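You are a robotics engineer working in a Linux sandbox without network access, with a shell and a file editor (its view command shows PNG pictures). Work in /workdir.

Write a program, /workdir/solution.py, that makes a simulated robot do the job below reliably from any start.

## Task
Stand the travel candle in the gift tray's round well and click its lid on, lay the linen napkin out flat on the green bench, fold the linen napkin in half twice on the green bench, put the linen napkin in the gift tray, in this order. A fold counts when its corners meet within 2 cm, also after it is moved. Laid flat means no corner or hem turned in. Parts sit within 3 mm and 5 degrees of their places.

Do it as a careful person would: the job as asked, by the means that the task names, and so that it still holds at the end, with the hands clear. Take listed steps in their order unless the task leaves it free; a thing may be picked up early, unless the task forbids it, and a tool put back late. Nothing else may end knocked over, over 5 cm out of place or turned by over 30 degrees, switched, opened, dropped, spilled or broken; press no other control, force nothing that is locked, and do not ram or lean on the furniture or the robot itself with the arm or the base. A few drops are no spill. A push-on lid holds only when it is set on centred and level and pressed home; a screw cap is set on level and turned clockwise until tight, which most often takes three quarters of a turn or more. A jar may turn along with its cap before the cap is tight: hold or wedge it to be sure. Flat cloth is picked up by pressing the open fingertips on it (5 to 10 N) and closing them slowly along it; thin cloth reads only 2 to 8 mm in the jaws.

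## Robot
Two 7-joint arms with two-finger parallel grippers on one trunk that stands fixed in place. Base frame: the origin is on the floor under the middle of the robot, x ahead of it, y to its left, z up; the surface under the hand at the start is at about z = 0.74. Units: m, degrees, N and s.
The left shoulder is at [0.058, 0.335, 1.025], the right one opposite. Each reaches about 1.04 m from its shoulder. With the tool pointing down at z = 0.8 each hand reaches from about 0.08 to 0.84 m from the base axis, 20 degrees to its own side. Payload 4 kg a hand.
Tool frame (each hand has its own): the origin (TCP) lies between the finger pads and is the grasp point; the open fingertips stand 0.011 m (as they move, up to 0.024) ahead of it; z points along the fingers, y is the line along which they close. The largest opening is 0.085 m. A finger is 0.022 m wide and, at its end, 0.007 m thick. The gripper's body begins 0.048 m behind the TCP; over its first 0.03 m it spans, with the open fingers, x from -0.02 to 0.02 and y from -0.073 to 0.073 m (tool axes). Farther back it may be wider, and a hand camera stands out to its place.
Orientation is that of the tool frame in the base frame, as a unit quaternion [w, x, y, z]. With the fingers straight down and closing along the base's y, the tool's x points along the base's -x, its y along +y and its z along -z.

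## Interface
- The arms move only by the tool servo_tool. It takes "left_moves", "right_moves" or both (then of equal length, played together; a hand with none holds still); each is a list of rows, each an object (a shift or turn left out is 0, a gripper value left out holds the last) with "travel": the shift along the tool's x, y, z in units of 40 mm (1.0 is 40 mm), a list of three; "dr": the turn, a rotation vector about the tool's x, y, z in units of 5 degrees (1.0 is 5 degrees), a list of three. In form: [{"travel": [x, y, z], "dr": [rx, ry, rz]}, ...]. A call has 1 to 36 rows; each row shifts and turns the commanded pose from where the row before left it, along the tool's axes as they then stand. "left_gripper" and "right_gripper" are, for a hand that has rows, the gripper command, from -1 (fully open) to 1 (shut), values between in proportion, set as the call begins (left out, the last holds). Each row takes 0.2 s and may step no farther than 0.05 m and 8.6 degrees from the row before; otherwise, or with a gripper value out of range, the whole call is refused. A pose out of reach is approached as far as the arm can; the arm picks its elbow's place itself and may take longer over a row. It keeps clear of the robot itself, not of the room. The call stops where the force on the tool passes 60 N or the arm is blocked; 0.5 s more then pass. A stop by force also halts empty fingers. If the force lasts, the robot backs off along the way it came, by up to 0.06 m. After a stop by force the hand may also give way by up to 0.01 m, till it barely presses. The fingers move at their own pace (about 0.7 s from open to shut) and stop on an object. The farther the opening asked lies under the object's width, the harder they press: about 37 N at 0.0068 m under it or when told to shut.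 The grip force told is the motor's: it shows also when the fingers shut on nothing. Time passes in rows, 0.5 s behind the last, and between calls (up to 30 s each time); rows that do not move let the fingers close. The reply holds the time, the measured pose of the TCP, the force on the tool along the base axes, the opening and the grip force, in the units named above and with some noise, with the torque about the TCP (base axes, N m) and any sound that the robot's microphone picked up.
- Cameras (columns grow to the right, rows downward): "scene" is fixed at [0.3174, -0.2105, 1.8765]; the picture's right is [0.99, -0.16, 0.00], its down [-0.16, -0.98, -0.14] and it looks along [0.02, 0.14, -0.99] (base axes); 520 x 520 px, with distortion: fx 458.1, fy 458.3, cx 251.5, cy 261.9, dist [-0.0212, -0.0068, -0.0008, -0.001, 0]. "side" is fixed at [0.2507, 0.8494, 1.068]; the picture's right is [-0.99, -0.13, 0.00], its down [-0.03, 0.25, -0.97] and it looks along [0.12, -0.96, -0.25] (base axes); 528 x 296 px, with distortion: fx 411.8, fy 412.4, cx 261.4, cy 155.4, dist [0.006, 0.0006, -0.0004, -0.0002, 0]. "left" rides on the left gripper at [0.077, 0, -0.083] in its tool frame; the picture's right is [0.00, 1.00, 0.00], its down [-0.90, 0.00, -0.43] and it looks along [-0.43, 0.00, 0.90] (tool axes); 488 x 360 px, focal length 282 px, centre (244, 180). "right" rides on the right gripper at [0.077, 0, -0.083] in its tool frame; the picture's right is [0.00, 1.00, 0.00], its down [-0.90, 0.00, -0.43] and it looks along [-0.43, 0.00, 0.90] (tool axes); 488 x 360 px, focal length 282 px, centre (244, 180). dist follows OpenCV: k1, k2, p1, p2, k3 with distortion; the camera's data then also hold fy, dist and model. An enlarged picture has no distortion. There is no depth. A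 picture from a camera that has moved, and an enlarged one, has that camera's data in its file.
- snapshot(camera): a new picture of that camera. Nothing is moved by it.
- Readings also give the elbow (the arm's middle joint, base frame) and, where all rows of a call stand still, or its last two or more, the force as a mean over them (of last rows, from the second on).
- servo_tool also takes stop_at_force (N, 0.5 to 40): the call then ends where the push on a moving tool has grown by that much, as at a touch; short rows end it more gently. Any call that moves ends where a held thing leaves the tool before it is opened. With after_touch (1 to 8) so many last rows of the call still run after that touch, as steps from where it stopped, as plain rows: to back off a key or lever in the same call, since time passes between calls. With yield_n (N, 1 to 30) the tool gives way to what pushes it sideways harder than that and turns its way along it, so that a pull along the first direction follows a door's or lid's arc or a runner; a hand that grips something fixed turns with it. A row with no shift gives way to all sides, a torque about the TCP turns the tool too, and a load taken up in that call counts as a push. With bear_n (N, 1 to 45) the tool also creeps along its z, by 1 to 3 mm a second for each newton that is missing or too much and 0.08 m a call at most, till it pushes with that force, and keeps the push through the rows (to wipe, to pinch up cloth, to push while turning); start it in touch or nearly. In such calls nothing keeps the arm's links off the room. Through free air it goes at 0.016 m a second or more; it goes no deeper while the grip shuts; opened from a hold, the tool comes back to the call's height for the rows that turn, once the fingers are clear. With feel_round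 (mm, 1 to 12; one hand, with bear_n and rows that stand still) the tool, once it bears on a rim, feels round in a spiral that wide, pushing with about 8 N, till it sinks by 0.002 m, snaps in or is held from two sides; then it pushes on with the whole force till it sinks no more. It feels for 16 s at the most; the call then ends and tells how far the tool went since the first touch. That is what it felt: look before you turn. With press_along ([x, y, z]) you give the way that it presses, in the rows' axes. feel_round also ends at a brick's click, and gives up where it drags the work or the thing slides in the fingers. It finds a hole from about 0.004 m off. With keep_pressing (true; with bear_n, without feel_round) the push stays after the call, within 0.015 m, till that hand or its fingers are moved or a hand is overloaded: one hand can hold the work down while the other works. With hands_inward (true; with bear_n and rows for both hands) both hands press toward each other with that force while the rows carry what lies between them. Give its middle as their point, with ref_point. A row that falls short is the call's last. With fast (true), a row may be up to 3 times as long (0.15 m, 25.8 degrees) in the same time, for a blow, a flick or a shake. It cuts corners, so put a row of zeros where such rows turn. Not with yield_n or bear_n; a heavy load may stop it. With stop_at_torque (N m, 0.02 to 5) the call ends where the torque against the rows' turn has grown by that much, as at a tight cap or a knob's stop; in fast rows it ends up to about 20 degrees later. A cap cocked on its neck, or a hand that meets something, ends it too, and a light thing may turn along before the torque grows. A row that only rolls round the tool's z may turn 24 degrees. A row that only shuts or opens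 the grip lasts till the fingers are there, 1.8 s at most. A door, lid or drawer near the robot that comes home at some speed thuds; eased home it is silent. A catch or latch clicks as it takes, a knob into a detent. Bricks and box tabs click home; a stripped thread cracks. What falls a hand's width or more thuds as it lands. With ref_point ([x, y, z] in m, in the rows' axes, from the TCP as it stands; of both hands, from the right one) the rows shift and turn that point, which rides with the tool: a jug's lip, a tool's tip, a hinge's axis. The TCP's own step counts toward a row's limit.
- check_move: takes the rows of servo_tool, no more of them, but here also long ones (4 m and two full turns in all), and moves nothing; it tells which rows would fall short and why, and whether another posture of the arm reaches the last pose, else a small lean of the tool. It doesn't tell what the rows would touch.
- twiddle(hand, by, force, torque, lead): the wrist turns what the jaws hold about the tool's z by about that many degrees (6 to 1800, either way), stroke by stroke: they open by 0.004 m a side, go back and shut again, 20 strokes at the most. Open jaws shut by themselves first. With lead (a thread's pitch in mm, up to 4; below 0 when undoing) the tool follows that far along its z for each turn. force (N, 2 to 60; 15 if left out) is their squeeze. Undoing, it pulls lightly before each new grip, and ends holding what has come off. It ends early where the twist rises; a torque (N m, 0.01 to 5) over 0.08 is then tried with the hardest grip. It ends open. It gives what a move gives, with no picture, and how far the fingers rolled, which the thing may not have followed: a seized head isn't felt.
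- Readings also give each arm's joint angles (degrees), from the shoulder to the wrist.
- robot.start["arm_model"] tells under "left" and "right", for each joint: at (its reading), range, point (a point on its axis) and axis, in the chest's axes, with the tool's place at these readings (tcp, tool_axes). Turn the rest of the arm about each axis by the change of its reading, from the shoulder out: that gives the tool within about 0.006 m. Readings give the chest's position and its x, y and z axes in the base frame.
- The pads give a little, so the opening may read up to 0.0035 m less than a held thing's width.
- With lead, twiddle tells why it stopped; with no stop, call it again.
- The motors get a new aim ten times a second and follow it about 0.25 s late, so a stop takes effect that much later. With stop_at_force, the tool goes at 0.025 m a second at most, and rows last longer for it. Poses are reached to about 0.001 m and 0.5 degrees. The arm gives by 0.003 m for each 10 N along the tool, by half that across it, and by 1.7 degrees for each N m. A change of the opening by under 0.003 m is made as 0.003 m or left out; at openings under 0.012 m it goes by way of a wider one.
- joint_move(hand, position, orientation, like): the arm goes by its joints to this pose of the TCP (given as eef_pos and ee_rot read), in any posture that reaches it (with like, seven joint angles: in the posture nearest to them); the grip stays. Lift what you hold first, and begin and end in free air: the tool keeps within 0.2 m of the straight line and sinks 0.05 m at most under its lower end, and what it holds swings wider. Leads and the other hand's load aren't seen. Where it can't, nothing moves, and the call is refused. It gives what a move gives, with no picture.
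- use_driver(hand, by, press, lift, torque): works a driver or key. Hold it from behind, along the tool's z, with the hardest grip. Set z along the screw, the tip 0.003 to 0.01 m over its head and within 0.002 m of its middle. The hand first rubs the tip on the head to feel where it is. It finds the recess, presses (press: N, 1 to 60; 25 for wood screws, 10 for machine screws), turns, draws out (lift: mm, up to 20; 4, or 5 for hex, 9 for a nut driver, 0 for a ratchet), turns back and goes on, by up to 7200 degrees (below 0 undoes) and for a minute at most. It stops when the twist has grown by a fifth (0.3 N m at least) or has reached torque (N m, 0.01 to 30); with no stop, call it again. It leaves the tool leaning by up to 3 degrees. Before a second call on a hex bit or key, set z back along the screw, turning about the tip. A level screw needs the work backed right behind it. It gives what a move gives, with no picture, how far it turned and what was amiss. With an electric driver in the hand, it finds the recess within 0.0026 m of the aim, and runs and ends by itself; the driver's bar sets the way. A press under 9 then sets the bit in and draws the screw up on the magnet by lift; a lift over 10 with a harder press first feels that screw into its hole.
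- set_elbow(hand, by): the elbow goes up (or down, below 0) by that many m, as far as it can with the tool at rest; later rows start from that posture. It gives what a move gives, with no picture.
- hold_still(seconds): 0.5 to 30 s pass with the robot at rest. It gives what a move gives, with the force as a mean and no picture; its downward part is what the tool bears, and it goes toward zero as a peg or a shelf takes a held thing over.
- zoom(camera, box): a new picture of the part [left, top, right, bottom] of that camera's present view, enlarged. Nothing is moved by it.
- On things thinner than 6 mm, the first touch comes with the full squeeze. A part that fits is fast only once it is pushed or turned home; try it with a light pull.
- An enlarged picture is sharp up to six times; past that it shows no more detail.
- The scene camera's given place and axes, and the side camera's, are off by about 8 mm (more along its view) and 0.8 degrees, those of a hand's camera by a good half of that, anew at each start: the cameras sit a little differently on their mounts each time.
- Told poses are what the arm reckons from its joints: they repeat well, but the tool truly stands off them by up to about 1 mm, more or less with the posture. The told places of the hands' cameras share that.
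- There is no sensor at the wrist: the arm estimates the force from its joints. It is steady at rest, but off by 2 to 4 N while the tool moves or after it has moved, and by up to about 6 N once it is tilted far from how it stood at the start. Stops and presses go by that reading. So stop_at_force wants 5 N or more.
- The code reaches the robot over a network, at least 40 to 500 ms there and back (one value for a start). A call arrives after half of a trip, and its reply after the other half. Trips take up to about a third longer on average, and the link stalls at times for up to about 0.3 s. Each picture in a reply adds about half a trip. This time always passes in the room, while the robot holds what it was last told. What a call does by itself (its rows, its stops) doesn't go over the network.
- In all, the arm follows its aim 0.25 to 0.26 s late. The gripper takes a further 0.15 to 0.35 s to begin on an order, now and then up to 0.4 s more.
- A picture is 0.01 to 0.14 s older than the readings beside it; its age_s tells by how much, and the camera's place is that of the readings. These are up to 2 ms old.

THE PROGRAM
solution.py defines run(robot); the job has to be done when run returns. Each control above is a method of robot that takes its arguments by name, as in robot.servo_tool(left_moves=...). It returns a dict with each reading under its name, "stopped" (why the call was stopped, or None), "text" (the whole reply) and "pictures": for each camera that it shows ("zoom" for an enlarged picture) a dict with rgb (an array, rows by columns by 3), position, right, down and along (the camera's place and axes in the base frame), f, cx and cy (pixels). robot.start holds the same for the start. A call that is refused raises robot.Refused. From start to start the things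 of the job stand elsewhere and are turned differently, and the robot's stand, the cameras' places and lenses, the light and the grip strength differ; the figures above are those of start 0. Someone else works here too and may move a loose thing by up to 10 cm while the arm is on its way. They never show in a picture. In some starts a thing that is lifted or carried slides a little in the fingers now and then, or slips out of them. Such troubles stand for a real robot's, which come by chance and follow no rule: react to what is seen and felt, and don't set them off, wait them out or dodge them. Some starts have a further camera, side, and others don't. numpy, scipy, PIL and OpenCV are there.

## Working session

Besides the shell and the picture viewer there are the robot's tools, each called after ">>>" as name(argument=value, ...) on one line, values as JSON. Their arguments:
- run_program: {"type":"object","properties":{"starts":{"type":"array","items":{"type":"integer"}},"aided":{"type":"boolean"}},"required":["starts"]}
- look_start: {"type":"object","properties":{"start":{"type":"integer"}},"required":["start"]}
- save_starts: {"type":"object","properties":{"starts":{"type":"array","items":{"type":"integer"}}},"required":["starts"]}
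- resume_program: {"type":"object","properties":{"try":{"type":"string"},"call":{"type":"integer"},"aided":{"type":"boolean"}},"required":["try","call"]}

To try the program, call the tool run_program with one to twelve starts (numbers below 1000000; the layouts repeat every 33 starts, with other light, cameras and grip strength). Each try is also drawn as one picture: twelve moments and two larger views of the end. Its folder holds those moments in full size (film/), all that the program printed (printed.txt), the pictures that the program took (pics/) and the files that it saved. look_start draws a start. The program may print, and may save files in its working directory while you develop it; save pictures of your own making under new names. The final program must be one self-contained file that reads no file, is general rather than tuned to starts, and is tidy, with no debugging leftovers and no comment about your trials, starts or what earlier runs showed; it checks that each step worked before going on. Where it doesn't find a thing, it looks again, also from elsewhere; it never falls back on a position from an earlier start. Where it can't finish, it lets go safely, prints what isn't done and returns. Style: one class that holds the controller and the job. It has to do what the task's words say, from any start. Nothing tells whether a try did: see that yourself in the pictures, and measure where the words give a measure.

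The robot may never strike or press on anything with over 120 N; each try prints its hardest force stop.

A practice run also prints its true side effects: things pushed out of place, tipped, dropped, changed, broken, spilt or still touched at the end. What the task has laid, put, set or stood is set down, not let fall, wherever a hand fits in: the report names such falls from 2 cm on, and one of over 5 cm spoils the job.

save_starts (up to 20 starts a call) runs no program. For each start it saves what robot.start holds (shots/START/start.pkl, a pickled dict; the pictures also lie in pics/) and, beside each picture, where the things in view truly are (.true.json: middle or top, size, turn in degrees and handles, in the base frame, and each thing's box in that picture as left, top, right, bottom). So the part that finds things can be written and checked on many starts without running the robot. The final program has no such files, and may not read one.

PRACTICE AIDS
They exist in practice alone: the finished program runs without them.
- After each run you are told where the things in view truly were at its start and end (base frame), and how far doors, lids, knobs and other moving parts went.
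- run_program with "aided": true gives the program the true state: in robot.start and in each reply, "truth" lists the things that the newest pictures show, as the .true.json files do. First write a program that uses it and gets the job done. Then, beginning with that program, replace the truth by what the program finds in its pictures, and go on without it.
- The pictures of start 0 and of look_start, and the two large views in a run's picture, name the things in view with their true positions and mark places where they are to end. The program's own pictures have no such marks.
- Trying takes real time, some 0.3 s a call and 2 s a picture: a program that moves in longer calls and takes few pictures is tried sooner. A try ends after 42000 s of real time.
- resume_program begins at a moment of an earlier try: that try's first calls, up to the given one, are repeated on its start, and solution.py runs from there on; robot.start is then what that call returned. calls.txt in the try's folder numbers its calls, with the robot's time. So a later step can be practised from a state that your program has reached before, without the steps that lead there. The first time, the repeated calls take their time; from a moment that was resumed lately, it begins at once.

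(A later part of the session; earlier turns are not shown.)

>>> run_program(starts=[300,301,302,303,304,305,306,307,308,309,310,311])

```text
start 300: the program ran to its end; ended at 2384 s after 967 calls; force stops 0; side effects: none; picture: runs/029_start300/film.png
truly, at the start (base frame, m): travel candle middle [0.489, 0.129, 0.76], turned 151.0 degrees; travel candle lid middle [0.388, 0.188, 0.746], turned -138.0 degrees; linen napkin middle [0.648, 0.233, 0.764], its own corners [[0.562, 0.265, 0.746], [0.607, 0.162, 0.741], [0.609, 0.166, 0.773], [0.731, 0.337, 0.741]], 21% lying open; green bench top [0.644, -0.05, 0.74], turned -90.0 degrees; gift tray top [0.532, -0.385, 0.745], turned -90.0 degrees; gift tray middle [0.499, -0.385, 0.752], turned -90.0 degrees
truly, at the end (base frame, m): travel candle middle [0.387, -0.386, 0.768], turned 104.0 degrees; travel candle lid middle [0.387, -0.386, 0.784], turned 172.0 degrees; linen napkin middle [0.529, -0.375, 0.748], its own corners [[0.449, -0.297, 0.751], [0.454, -0.295, 0.752], [0.45, -0.299, 0.75], [0.453, -0.296, 0.75]], 26% lying open; green bench top [0.644, -0.05, 0.74], turned -90.0 degrees; gift tray top [0.532, -0.385, 0.745], turned -90.0 degrees; gift tray middle [0.499, -0.385, 0.752], turned -90.0 degrees
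The candle stands closed in the well, and the napkin lies folded in the tray.

start 301: the program ran to its end; ended at 1684 s after 658 calls; force stops 0; side effects: none; picture: runs/029_start301/film.png
truly, at the start (base frame, m): travel candle middle [0.446, 0.29, 0.76], turned 139.0 degrees; travel candle lid middle [0.265, 0.137, 0.746], turned 127.0 degrees; linen napkin middle [0.51, 0.181, 0.761], its own corners [[0.397, 0.195, 0.741], [0.469, 0.098, 0.741], [0.484, 0.106, 0.747], [0.611, 0.28, 0.741]], 27% lying open; green bench top [0.544, -0.1, 0.74], turned -90.0 degrees; gift tray top [0.432, -0.435, 0.745], turned -90.0 degrees; gift tray middle [0.399, -0.435, 0.752], turned -90.0 degrees
truly, at the end (base frame, m): travel candle middle [0.287, -0.435, 0.768], turned 121.0 degrees; travel candle lid middle [0.287, -0.435, 0.784], turned 76.0 degrees; linen napkin middle [0.431, -0.424, 0.748], its own corners [[0.355, -0.345, 0.748], [0.346, -0.348, 0.747], [0.347, -0.349, 0.746], [0.357, -0.348, 0.749]], 26% lying open; green bench top [0.544, -0.1, 0.74], turned -90.0 degrees; gift tray top [0.432, -0.435, 0.745], turned -90.0 degrees; gift tray middle [0.399, -0.435, 0.752], turned -90.0 degrees
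The candle stands closed in the well, and the napkin lies folded in the tray.

start 302: the program ran to its end; ended at 1089 s after 439 calls; force stops 0; side effects: none; picture: runs/029_start302/film.png
truly, at the start (base frame, m): travel candle middle [0.568, 0.113, 0.76], turned 24.0 degrees; travel candle lid middle [0.422, 0.201, 0.746], turned -15.0 degrees; linen napkin middle [0.697, 0.3, 0.762], its own corners [[0.602, 0.314, 0.753], [0.671, 0.239, 0.741], [0.683, 0.21, 0.792], [0.755, 0.43, 0.746]], 23% lying open; green bench top [0.694, 0.0, 0.74], turned -90.0 degrees; gift tray top [0.582, -0.335, 0.745], turned -90.0 degrees; gift tray middle [0.549, -0.335, 0.752], turned -90.0 degrees
truly, at the end (base frame, m): travel candle middle [0.439, -0.334, 0.768], turned 24.0 degrees; travel candle lid middle [0.439, -0.334, 0.784], turned -104.0 degrees; linen napkin middle [0.578, -0.321, 0.748], its own corners [[0.499, -0.241, 0.753], [0.502, -0.243, 0.747], [0.501, -0.242, 0.746], [0.5, -0.249, 0.754]], 26% lying open; green bench top [0.694, 0.0, 0.74], turned -90.0 degrees; gift tray top [0.582, -0.335, 0.745], turned -90.0 degrees; gift tray middle [0.549, -0.335, 0.752], turned -90.0 degrees
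The candle stands closed in the well, and the napkin lies folded in the tray.

start 303: the program ran to its end; ended at 638 s after 292 calls; force stops 0; side effects: none; picture: runs/029_start303/film.png
truly, at the start (base frame, m): travel candle middle [0.356, 0.125, 0.76], turned 0.0 degrees; travel candle lid middle [0.462, 0.41, 0.746], turned -117.0 degrees; linen napkin middle [0.587, 0.197, 0.764], its own corners [[0.507, 0.243, 0.741], [0.527, 0.138, 0.741], [0.529, 0.119, 0.756], [0.693, 0.272, 0.741]], 19% lying open; green bench top [0.644, -0.05, 0.74], turned -90.0 degrees; gift tray top [0.532, -0.385, 0.745], turned -90.0 degrees; gift tray middle [0.499, -0.385, 0.752], turned -90.0 degrees
truly, at the end (base frame, m): travel candle middle [0.387, -0.387, 0.768], turned -49.0 degrees; travel candle lid middle [0.387, -0.387, 0.784], turned -116.0 degrees; linen napkin middle [0.528, -0.377, 0.748], its own corners [[0.447, -0.298, 0.747], [0.448, -0.298, 0.748], [0.45, -0.301, 0.746], [0.451, -0.297, 0.746]], 27% lying open; green bench top [0.644, -0.05, 0.74], turned -90.0 degrees; gift tray top [0.531, -0.386, 0.745], turned -89.0 degrees; gift tray middle [0.498, -0.386, 0.752], turned -89.0 degrees
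The candle stands closed in the well, and the napkin lies folded in the tray.

start 304: the program ran to its end; ended at 753 s after 335 calls; force stops 0; side effects: none; picture: runs/029_start304/film.png
truly, at the start (base frame, m): travel candle middle [0.534, 0.303, 0.76], turned -44.0 degrees; travel candle lid middle [0.562, 0.196, 0.746], turned 165.0 degrees; linen napkin middle [0.726, 0.33, 0.759], its own corners [[0.629, 0.375, 0.741], [0.655, 0.278, 0.741], [0.677, 0.245, 0.743], [0.867, 0.348, 0.741]], 25% lying open; green bench top [0.744, 0.05, 0.74], turned -90.0 degrees; gift tray top [0.632, -0.285, 0.745], turned -90.0 degrees; gift tray middle [0.599, -0.285, 0.752], turned -90.0 degrees
truly, at the end (base frame, m): travel candle middle [0.489, -0.284, 0.768], turned -44.0 degrees; travel candle lid middle [0.489, -0.284, 0.784], turned 166.0 degrees; linen napkin middle [0.627, -0.274, 0.747], its own corners [[0.55, -0.193, 0.747], [0.557, -0.195, 0.746], [0.546, -0.195, 0.748], [0.548, -0.194, 0.747]], 26% lying open; green bench top [0.744, 0.05, 0.74], turned -90.0 degrees; gift tray top [0.632, -0.285, 0.745], turned -90.0 degrees; gift tray middle [0.599, -0.285, 0.752], turned -90.0 degrees
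The candle stands closed in the well, and the napkin lies folded in the tray.

start 305: the program ran to its end; ended at 734 s after 291 calls; force stops 0; side effects: none; picture: runs/029_start305/film.png
truly, at the start (base frame, m): travel candle middle [0.393, 0.324, 0.76], turned -44.0 degrees; travel candle lid middle [0.315, 0.14, 0.746], turned 135.0 degrees; linen napkin middle [0.575, 0.312, 0.767], its own corners [[0.475, 0.339, 0.753], [0.548, 0.241, 0.741], [0.557, 0.236, 0.77], [0.63, 0.429, 0.742]], 19% lying open; green bench top [0.594, 0.0, 0.74], turned -90.0 degrees; gift tray top [0.482, -0.335, 0.745], turned -90.0 degrees; gift tray middle [0.449, -0.335, 0.752], turned -90.0 degrees
truly, at the end (base frame, m): travel candle middle [0.339, -0.334, 0.768], turned -48.0 degrees; travel candle lid middle [0.339, -0.334, 0.784], turned 85.0 degrees; linen napkin middle [0.479, -0.323, 0.748], its own corners [[0.404, -0.243, 0.75], [0.397, -0.247, 0.747], [0.399, -0.249, 0.746], [0.402, -0.242, 0.752]], 26% lying open; green bench top [0.594, 0.0, 0.74], turned -90.0 degrees; gift tray top [0.482, -0.335, 0.745], turned -90.0 degrees; gift tray middle [0.449, -0.335, 0.752], turned -90.0 degrees
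The candle stands closed in the well, and the napkin lies folded in the tray.

start 306: the program ran to its end; ended at 1152 s after 524 calls; force stops 0; side effects: none; picture: runs/029_start306/film.png
truly, at the start (base frame, m): travel candle middle [0.423, 0.282, 0.76], turned 26.0 degrees; travel candle lid middle [0.418, 0.166, 0.746], turned -78.0 degrees; linen napkin middle [0.646, 0.195, 0.762], its own corners [[0.527, 0.219, 0.742], [0.612, 0.135, 0.741], [0.644, 0.094, 0.741], [0.755, 0.31, 0.741]], 27% lying open; green bench top [0.644, -0.05, 0.74], turned -90.0 degrees; gift tray top [0.532, -0.385, 0.745], turned -90.0 degrees; gift tray middle [0.499, -0.385, 0.752], turned -90.0 degrees
truly, at the end (base frame, m): travel candle middle [0.388, -0.384, 0.768], turned 28.0 degrees; travel candle lid middle [0.388, -0.384, 0.784], turned -128.0 degrees; linen napkin middle [0.522, -0.376, 0.748], its own corners [[0.446, -0.299, 0.746], [0.448, -0.298, 0.747], [0.442, -0.297, 0.747], [0.446, -0.298, 0.749]], 27% lying open; green bench top [0.644, -0.05, 0.74], turned -90.0 degrees; gift tray top [0.532, -0.385, 0.745], turned -90.0 degrees; gift tray middle [0.499, -0.385, 0.752], turned -90.0 degrees
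The candle stands closed in the well, and the napkin lies folded in the tray.

start 307: the program ran to its end; ended at 701 s after 314 calls; force stops 0; side effects: none; picture: runs/029_start307/film.png
truly, at the start (base frame, m): travel candle middle [0.526, 0.217, 0.76], turned 51.0 degrees; travel candle lid middle [0.473, -0.074, 0.746], turned 43.0 degrees; linen napkin middle [0.704, 0.079, 0.765], its own corners [[0.615, 0.118, 0.763], [0.635, 0.014, 0.741], [0.651, 0.006, 0.741], [0.826, 0.136, 0.741]], 21% lying open; green bench top [0.694, -0.2, 0.74], turned -90.0 degrees; gift tray top [0.582, -0.535, 0.745], turned -90.0 degrees; gift tray middle [0.549, -0.535, 0.752], turned -90.0 degrees
truly, at the end (base frame, m): travel candle middle [0.439, -0.534, 0.768], turned 54.0 degrees; travel candle lid middle [0.439, -0.534, 0.784], turned -7.0 degrees; linen napkin middle [0.578, -0.524, 0.748], its own corners [[0.499, -0.442, 0.747], [0.501, -0.443, 0.748], [0.499, -0.444, 0.748], [0.499, -0.445, 0.746]], 26% lying open; green bench top [0.694, -0.2, 0.74], turned -90.0 degrees; gift tray top [0.582, -0.535, 0.745], turned -90.0 degrees; gift tray middle [0.549, -0.535, 0.752], turned -90.0 degrees
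The candle stands closed in the well, and the napkin lies folded in the tray.

start 308: the program ran to its end; ended at 614 s after 267 calls; force stops 0; side effects: none; picture: runs/029_start308/film.png
truly, at the start (base frame, m): travel candle middle [0.407, 0.175, 0.76], turned 5.0 degrees; travel candle lid middle [0.37, 0.056, 0.746], turned -171.0 degrees; linen napkin middle [0.612, 0.148, 0.76], its own corners [[0.503, 0.159, 0.741], [0.579, 0.078, 0.741], [0.593, 0.055, 0.744], [0.71, 0.259, 0.741]], 27% lying open; green bench top [0.644, -0.1, 0.74], turned -90.0 degrees; gift tray top [0.532, -0.435, 0.745], turned -90.0 degrees; gift tray middle [0.499, -0.435, 0.752], turned -90.0 degrees
truly, at the end (base frame, m): travel candle middle [0.388, -0.436, 0.768], turned -40.0 degrees; travel candle lid middle [0.388, -0.436, 0.784], turned 143.0 degrees; linen napkin middle [0.532, -0.426, 0.748], its own corners [[0.453, -0.349, 0.746], [0.457, -0.347, 0.746], [0.456, -0.35, 0.749], [0.453, -0.344, 0.747]], 27% lying open; green bench top [0.644, -0.1, 0.74], turned -90.0 degrees; gift tray top [0.532, -0.435, 0.745], turned -90.0 degrees; gift tray middle [0.499, -0.435, 0.752], turned -90.0 degrees
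The candle stands closed in the well, and the napkin lies folded in the tray.

start 309: the program ran to its end; ended at 2100 s after 903 calls; force stops 0; side effects: none; picture: runs/029_start309/film.png
truly, at the start (base frame, m): travel candle middle [0.268, 0.21, 0.76], turned 13.0 degrees; travel candle lid middle [0.429, 0.365, 0.746], turned 50.0 degrees; linen napkin middle [0.504, 0.224, 0.762], its own corners [[0.413, 0.261, 0.746], [0.47, 0.149, 0.741], [0.48, 0.164, 0.761], [0.592, 0.338, 0.741]], 21% lying open; green bench top [0.544, -0.05, 0.74], turned -90.0 degrees; gift tray top [0.432, -0.385, 0.745], turned -90.0 degrees; gift tray middle [0.399, -0.385, 0.752], turned -90.0 degrees; short pink pillar candle middle [0.802, 0.517, 0.775], turned -75.0 degrees
truly, at the end (base frame, m): travel candle middle [0.289, -0.384, 0.768], turned -39.0 degrees; travel candle lid middle [0.289, -0.384, 0.784], turned 54.0 degrees; linen napkin middle [0.428, -0.375, 0.748], its own corners [[0.35, -0.298, 0.748], [0.351, -0.293, 0.747], [0.354, -0.293, 0.746], [0.357, -0.294, 0.746]], 27% lying open; green bench top [0.544, -0.05, 0.74], turned -90.0 degrees; gift tray top [0.432, -0.385, 0.745], turned -90.0 degrees; gift tray middle [0.399, -0.385, 0.752], turned -90.0 degrees
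The candle stands closed in the well, and the napkin lies folded in the tray.

start 310: the program ran to its end; ended at 1790 s after 823 calls; force stops 0; side effects: none; picture: runs/029_start310/film.png
truly, at the start (base frame, m): travel candle middle [0.332, -0.015, 0.76], turned -84.0 degrees; travel candle lid middle [0.39, 0.227, 0.746], turned -68.0 degrees; linen napkin middle [0.552, 0.179, 0.763], its own corners [[0.451, 0.208, 0.75], [0.503, 0.11, 0.741], [0.517, 0.117, 0.741], [0.659, 0.268, 0.741]], 21% lying open; green bench top [0.594, -0.1, 0.74], turned -90.0 degrees; gift tray top [0.482, -0.435, 0.745], turned -90.0 degrees; gift tray middle [0.449, -0.435, 0.752], turned -90.0 degrees
truly, at the end (base frame, m): travel candle middle [0.34, -0.431, 0.768], turned -132.0 degrees; travel candle lid middle [0.34, -0.431, 0.784], turned -171.0 degrees; linen napkin middle [0.478, -0.421, 0.748], its own corners [[0.407, -0.338, 0.746], [0.409, -0.339, 0.746], [0.397, -0.341, 0.751], [0.397, -0.34, 0.75]], 26% lying open; green bench top [0.594, -0.1, 0.74], turned -90.0 degrees; gift tray top [0.483, -0.433, 0.745], turned -91.0 degrees; gift tray middle [0.45, -0.433, 0.752], turned -91.0 degrees
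The candle stands closed in the well, and the napkin lies folded in the tray.

start 311: the program ran to its end; ended at 710 s after 296 calls; force stops 0; side effects: none; picture: runs/029_start311/film.png
truly, at the start (base frame, m): travel candle middle [0.587, 0.341, 0.76], turned 126.0 degrees; travel candle lid middle [0.499, 0.113, 0.746], turned 3.0 degrees; linen napkin middle [0.716, 0.258, 0.761], its own corners [[0.608, 0.264, 0.741], [0.689, 0.188, 0.741], [0.697, 0.175, 0.765], [0.797, 0.393, 0.741]], 26% lying open; green bench top [0.744, -0.05, 0.74], turned -90.0 degrees; gift tray top [0.632, -0.385, 0.745], turned -90.0 degrees; gift tray middle [0.599, -0.385, 0.752], turned -90.0 degrees
truly, at the end (base frame, m): travel candle middle [0.489, -0.385, 0.768], turned 77.0 degrees; travel candle lid middle [0.489, -0.385, 0.784], turned -47.0 degrees; linen napkin middle [0.632, -0.376, 0.748], its own corners [[0.556, -0.298, 0.748], [0.555, -0.299, 0.748], [0.556, -0.293, 0.75], [0.556, -0.293, 0.749]], 26% lying open; green bench top [0.744, -0.05, 0.74], turned -90.0 degrees; gift tray top [0.632, -0.385, 0.745], turned -90.0 degrees; gift tray middle [0.599, -0.385, 0.752], turned -90.0 degrees
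The candle stands closed in the well, and the napkin lies folded in the tray.
```

```bash
cd /workdir && cmp solution.py old/final_029.py && ls runs/029_start303 runs/029_start303/pics | head -30; sed -n '1,3p;60,64p' runs/029_start303/calls.txt | cut -c1-330; python - <<'EOF'
import numpy as np
E={300:([.387,-.386],[.499,-.385,-90],[[0.449,-0.297,0.751],[0.454,-0.295,0.752],[0.45,-0.299,0.75],[0.453,-0.296,0.75]]),
301:([.287,-.435],[.399,-.435,-90],[[0.355,-0.345,0.748],[0.346,-0.348,0.747],[0.347,-0.349,0.746],[0.357,-0.348,0.749]]),
302:([.439,-.334],[.549,-.335,-90],[[0.499,-0.241,0.753],[0.502,-0.243,0.747],[0.501,-0.242,0.746],[0.5,-0.249,0.754]]),
303:([.387,-.387],[.498,-.386,-89],[[0.447,-0.298,0.747],[0.448,-0.298,0.748],[0.45,-0.301,0.746],[0.451,-0.297,0.746]]),
304:([.489,-.284],[.599,-.285,-90],[[0.55,-0.193,0.747],[0.557,-0.195,0.746],[0.546,-0.195,0.748],[0.548,-0.194,0.747]]),
305:([.339,-.334],[.449,-.335,-90],[[0.404,-0.243,0.75],[0.397,-0.247,0.747],[0.399,-0.249,0.746],[0.402,-0.242,0.752]]),
306:([.388,-.384],[.499,-.385,-90],[[0.446,-0.299,0.746],[0.448,-0.298,0.747],[0.442,-0.297,0.747],[0.446,-0.298,0.749]]),
307:([.439,-.534],[.549,-.535,-90],[[0.499,-0.442,0.747],[0.501,-0.443,0.748],[0.499,-0.444,0.748],[0.499,-0.445,0.746]]),
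308:([.388,-.436],[.499,-.435,-90],[[0.453,-0.349,0.746],[0.457,-0.347,0.746],[0.456,-0.35,0.749],[0.453,-0.344,0.747]]),
309:([.289,-.384],[.399,-.385,-90],[[0.35,-0.298,0.748],[0.351,-0.293,0.747],[0.354,-0.293,0.746],[0.357,-0.294,0.746]]),
310:([.34,-.431],[.45,-.433,-91],[[0.407,-0.338,0.746],[0.409,-0.339,0.746],[0.397,-0.341,0.751],[0.397,-0.34,0.75]]),
311:([.489,-.385],[.599,-.385,-90],[[0.556,-0.298,0.748],[0.555,-0.299,0.748],[0.556,-0.293,0.75],[0.556,-0.293,0.749]])}
for k,(c,t,n) in E.items():
    a=np.radians(t[2]+90); w=np.array(t[:2])-.111*np.array([np.cos(a),np.sin(a)]); n=np.array(n)
    print(k,'candle off %.1f mm'%(np.linalg.norm(c-w)*1e3),'corner gap %.0f mm'%(max(np.linalg.norm(p-q) for p in n for q in n)*1e3))
EOF
```

```text
runs/029_start303:
calls.txt
film
film.png
pics
printed.txt
solution.py

runs/029_start303/pics:
000_left.json
000_left.png
000_right.json
000_right.png
000_scene.json
000_scene.png
000_side.json
000_side.png
004_left.json
004_left.png
005_right.json
005_right.png
010_left.json
010_left.png
011_right.json
011_right.png
016_left.json
016_left.png
017_right.json
017_right.png
022_left.json
1 1.9 s joint_move
2 9.2 s joint_move
3 9.2 s snapshot
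60 112.2 s snapshot
61 114.6 s joint_move
62 115.9 s servo_tool
63 116.0 s snapshot
64 117.0 s servo_tool
300 candle off 1.4 mm corner gap 6 mm
301 candle off 1.0 mm corner gap 11 mm
302 candle off 1.4 mm corner gap 11 mm
303 candle off 0.9 mm corner gap 4 mm
304 candle off 1.4 mm corner gap 11 mm
305 candle off 1.4 mm corner gap 10 mm
306 candle off 1.0 mm corner gap 6 mm
307 candle off 1.4 mm corner gap 3 mm
308 candle off 1.0 mm corner gap 7 mm
309 candle off 1.4 mm corner gap 8 mm
310 candle off 1.0 mm corner gap 13 mm
311 candle off 1.0 mm corner gap 6 mm
```

View /workdir/runs/029_start310/film.png

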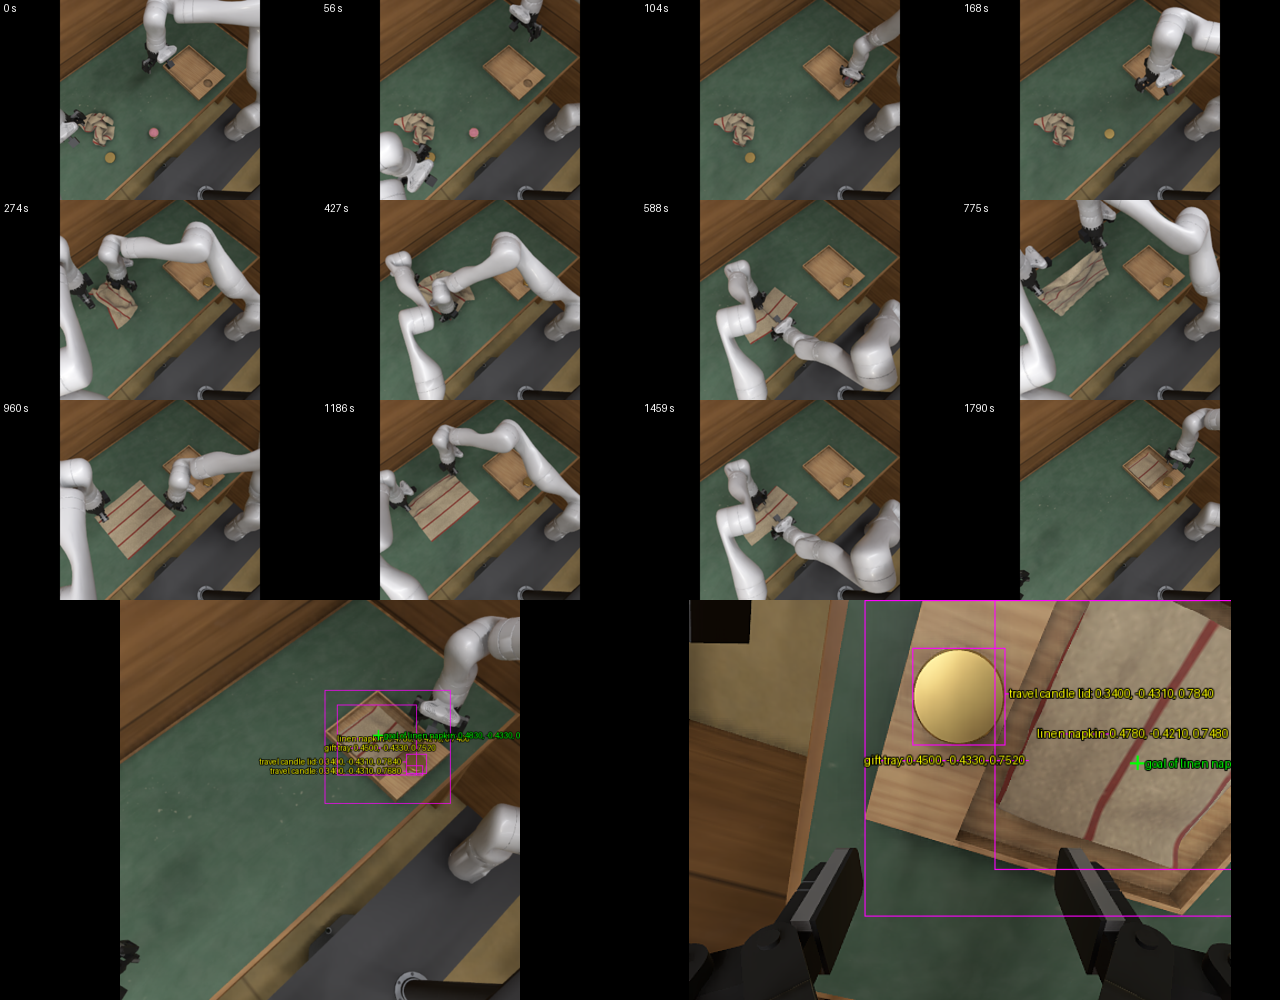

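```bash
cd /workdir; cmp solution.py old/final_029.py && echo same; wc -l solution.py; grep -n -i -E "truth|open\(|pickle|imwrite|\.save\(|debug|start [0-9]" solution.py | head; ls runs | grep 029; ls runs/029_start310; ls runs/029_start310/film; for d in runs/029_*; do echo "== $d"; cat $d/printed.txt | head -20; ls $d/pics | grep -c png; done
```

```text
same
1430 solution.py
029_start300
029_start301
029_start302
029_start303
029_start304
029_start305
029_start306
029_start307
029_start308
029_start309
029_start310
029_start311
calls.txt
film
film.png
pics
printed.txt
solution.py
00_0s.png
01_56s.png
02_104s.png
03_168s.png
04_274s.png
05_427s.png
06_588s.png
07_775s.png
08_960s.png
09_1186s.png
10_1459s.png
11_1790s.png
== runs/029_start300
The candle stands closed in the well, and the napkin lies folded in the tray.
128
== runs/029_start301
The candle stands closed in the well, and the napkin lies folded in the tray.
95
== runs/029_start302
The candle stands closed in the well, and the napkin lies folded in the tray.
80
== runs/029_start303
The candle stands closed in the well, and the napkin lies folded in the tray.
55
== runs/029_start304
The candle stands closed in the well, and the napkin lies folded in the tray.
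67
== runs/029_start305
The candle stands closed in the well, and the napkin lies folded in the tray.
60
== runs/029_start306
The candle stands closed in the well, and the napkin lies folded in the tray.
83
== runs/029_start307
The candle stands closed in the well, and the napkin lies folded in the tray.
64
== runs/029_start308
The candle stands closed in the well, and the napkin lies folded in the tray.
53
== runs/029_start309
The candle stands closed in the well, and the napkin lies folded in the tray.
121
== runs/029_start310
The candle stands closed in the well, and the napkin lies folded in the tray.
118
== runs/029_start311
The candle stands closed in the well, and the napkin lies folded in the tray.
59
```

```bash
cd /workdir; grep -n -E "^class |^def |    def " solution.py; sed -n '/def run(self/,$p' solution.py | head -150
```

```text
63:def length(v):
67:def unit(v):
71:def heading(v):
75:def wrap(angle):
79:def toward(angle):
83:def turned(v, angle):
87:def pose(xy, z, yaw, lean=(0.0, 0.0)):
91:def shifted(p, xy=(0.0, 0.0), z=0.0):
95:def axes(p):
101:def reaching(hand, xy, z, yaw, way=None, lean=(0.0, 0.0)):
113:def lifted(hand, p):
117:def elbow_up(hand, p):
123:def arm_balls(hand, p):
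133:def gap(balls, others):
137:def kept_apart(poses_at, least):
146:def tip_ahead(width):
151:def touching(hand, xy, yaw, height=0.0, lean=(0.0, 0.0)):
158:def pinching(hand, xy, yaw, opening, lean=(0.0, 0.0)):
166:def grid(low, high, cell, z):
171:def grid_around(middle, span, cell, z):
177:def blur(image, sigma):
181:def disc(radius):
185:def shrink(mask, radius):
189:def grow(mask, radius):
193:def depth(mask):
198:def blobs(mask):
204:def make_view(picture, hand, mat=None):
220:def remount(view, error):
226:def project(view, points):
232:def rays(view, pixels):
238:def on_plane(view, pixels, z):
243:def sample(view, image, points):
254:def mat_texture(view, points):
264:def mat_matches(views, points, reach, half=20):
288:def mount_errors(views):
294:    def mounted(e):
297:    def misfit(e, matches):
311:def bench_map(views, points):
328:def find_front(views):
338:def outline_score(view, kind, centres, gap):
351:def fit_round(view, kind, guess, reach, ways=((1, 0, 0), (0, 1, 0))):
361:def has_colour(view, kind):
369:def spot_round(view, kind, guess, reach):
381:def find_round(view, kind):
390:def find_tray(view):
407:def cross(a, b):
411:def trace(mask, points):
421:def find_napkin(views, points, free):
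438:def find_newcomer(before, after, points):
445:def inner_angles(outline, reach):
450:def vertex(outline, k, reach=30):
463:def vertices(outline):
468:def ranked_pairs(napkin, trailing, weights):
499:def inside(outline, points):
506:def pinch_spot(outline, point, closing, opening):
514:def frame(outline):
520:def sides(box):
525:def hollow(outline):
532:def square_rim(outline):
542:def flaws(outline):
554:def middle_line(outline):
563:def area(outline):
567:def thickness(views, outline, floor):
580:def has_size(outline, folds):
586:def is_folded(outline, folds):
591:class GiftPacker:
594:    def __init__(self, robot):
605:    def at(self, hand):
614:    def width(self, hand):
617:    def is_at(self, hand, p):
621:    def move(self, paths, step=0.048, turn=8.3, width=None, rows=1, **options):
644:    def hold(self, hands, rows=1, **options):
647:    def try_go(self, targets, width=None):
663:    def go(self, targets, width=None):
669:    def look(self, hand):
675:    def calibrate(self):
686:    def survey(self, finder):
697:    def inspect(self, hand, kind, guess, yaw):
703:    def locate_tray(self):
726:    def room_map(self, view):
731:    def roomy_yaw(self, hand, top, view):
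735:        def cost(turn):
743:    def relay_spot(self, view):
751:    def route(self, start, end, view):
757:        def cost(way):
766:    def holds(self, hand, kind):
769:    def let_go(self, hand):
775:    def pick(self, hand, kind, guess, yaw):
792:    def carry(self, hand, kind, held, way, yaw):
801:    def set_down(self, hand, kind, held, xy, floor, rim):
823:    def transfer(self, hand, kind, top, view, to_well):
845:    def bring(self, kind):
847:        def finder(view):
871:    def stand_candle(self):
876:    def close_candle(self):
897:    def tips(self, hand):
902:    def has_cloth(self, hand):
905:    def park(self, hand):
908:    def off_tray(self, points):
913:    def compartment(self):
916:    def workplace(self):
920:    def see_napkin(self):
922:        def find(views, middle, span, cell):
945:    def gather(self, grips):
954:    def pinch(self, grips, opening=PINCH):
961:    def squeeze(self, hands):
969:    def release(self, hands, opening=PINCH):
973:    def stroke(self, shifts, **options):
977:    def stance(self, hands):
984:    def sweep(self, hands, stances, step=0.03, **options):
1003:    def pinches(self, hand, outline, point, angle, opening):
1016:    def choose_grips(self, napkin, opening, shunned, sideways):
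1053:    def over_edge(self, hanging, end):
1061:    def trail_out(self, hands, way):
1097:    def lay_anew(self, hands, way):
1111:    def draw(self, outline, side):
1130:    def iron(self, outline):
1148:    def touch_up(self, outline, touches):
1162:    def spread_napkin(self, napkin):
1193:    def yaw_for(self, hand, angle):
1197:    def fold(self, way, y):
1212:    def fold_once(self, outline):
1222:    def take_ridge(self, crease, hem, inset):
1250:    def level_ridge(self):
1260:    def low_over_edge(self):
1270:    def fold_again(self, outline, inset):
1281:    def scoop(self, edge, out, yaw):
1296:    def unscoop(self, out):
1304:    def unfold(self, outline, corner, floor=BENCH):
1316:    def look_into_tray(self):
1320:    def see_in_tray(self, empty):
1325:    def within_tray(self, outline):
1331:    def thickness_in_tray(self, outline):
1338:    def is_packed(self, outline):
1342:    def draw_into_tray(self, outline):
1366:    def put_in_tray(self, outline):
1378:    def pack_napkin(self):
1400:    def check_candle(self):
1407:    def stand_back(self):
1415:    def run(self):
1429:def run(robot):
    def run(self):
        steps = [('stand the candle in the well', self.stand_candle), ('click its lid on', self.close_candle),
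                 ('lay the napkin flat, fold it twice and put it in the tray', self.pack_napkin),
                 ('make sure that the candle still stands in the well', self.check_candle)]
        for k, (_, step) in enumerate(steps):
            try:
                step()
            except (RuntimeError, self.robot.Refused) as trouble:
                print(f'Stopped: {trouble}. Not done: {"; ".join(name for name, _ in steps[k:])}.')
                self.stand_back()
                return
        print('The candle stands closed in the well, and the napkin lies folded in the tray.')


def run(robot):
    GiftPacker(robot).run()
```

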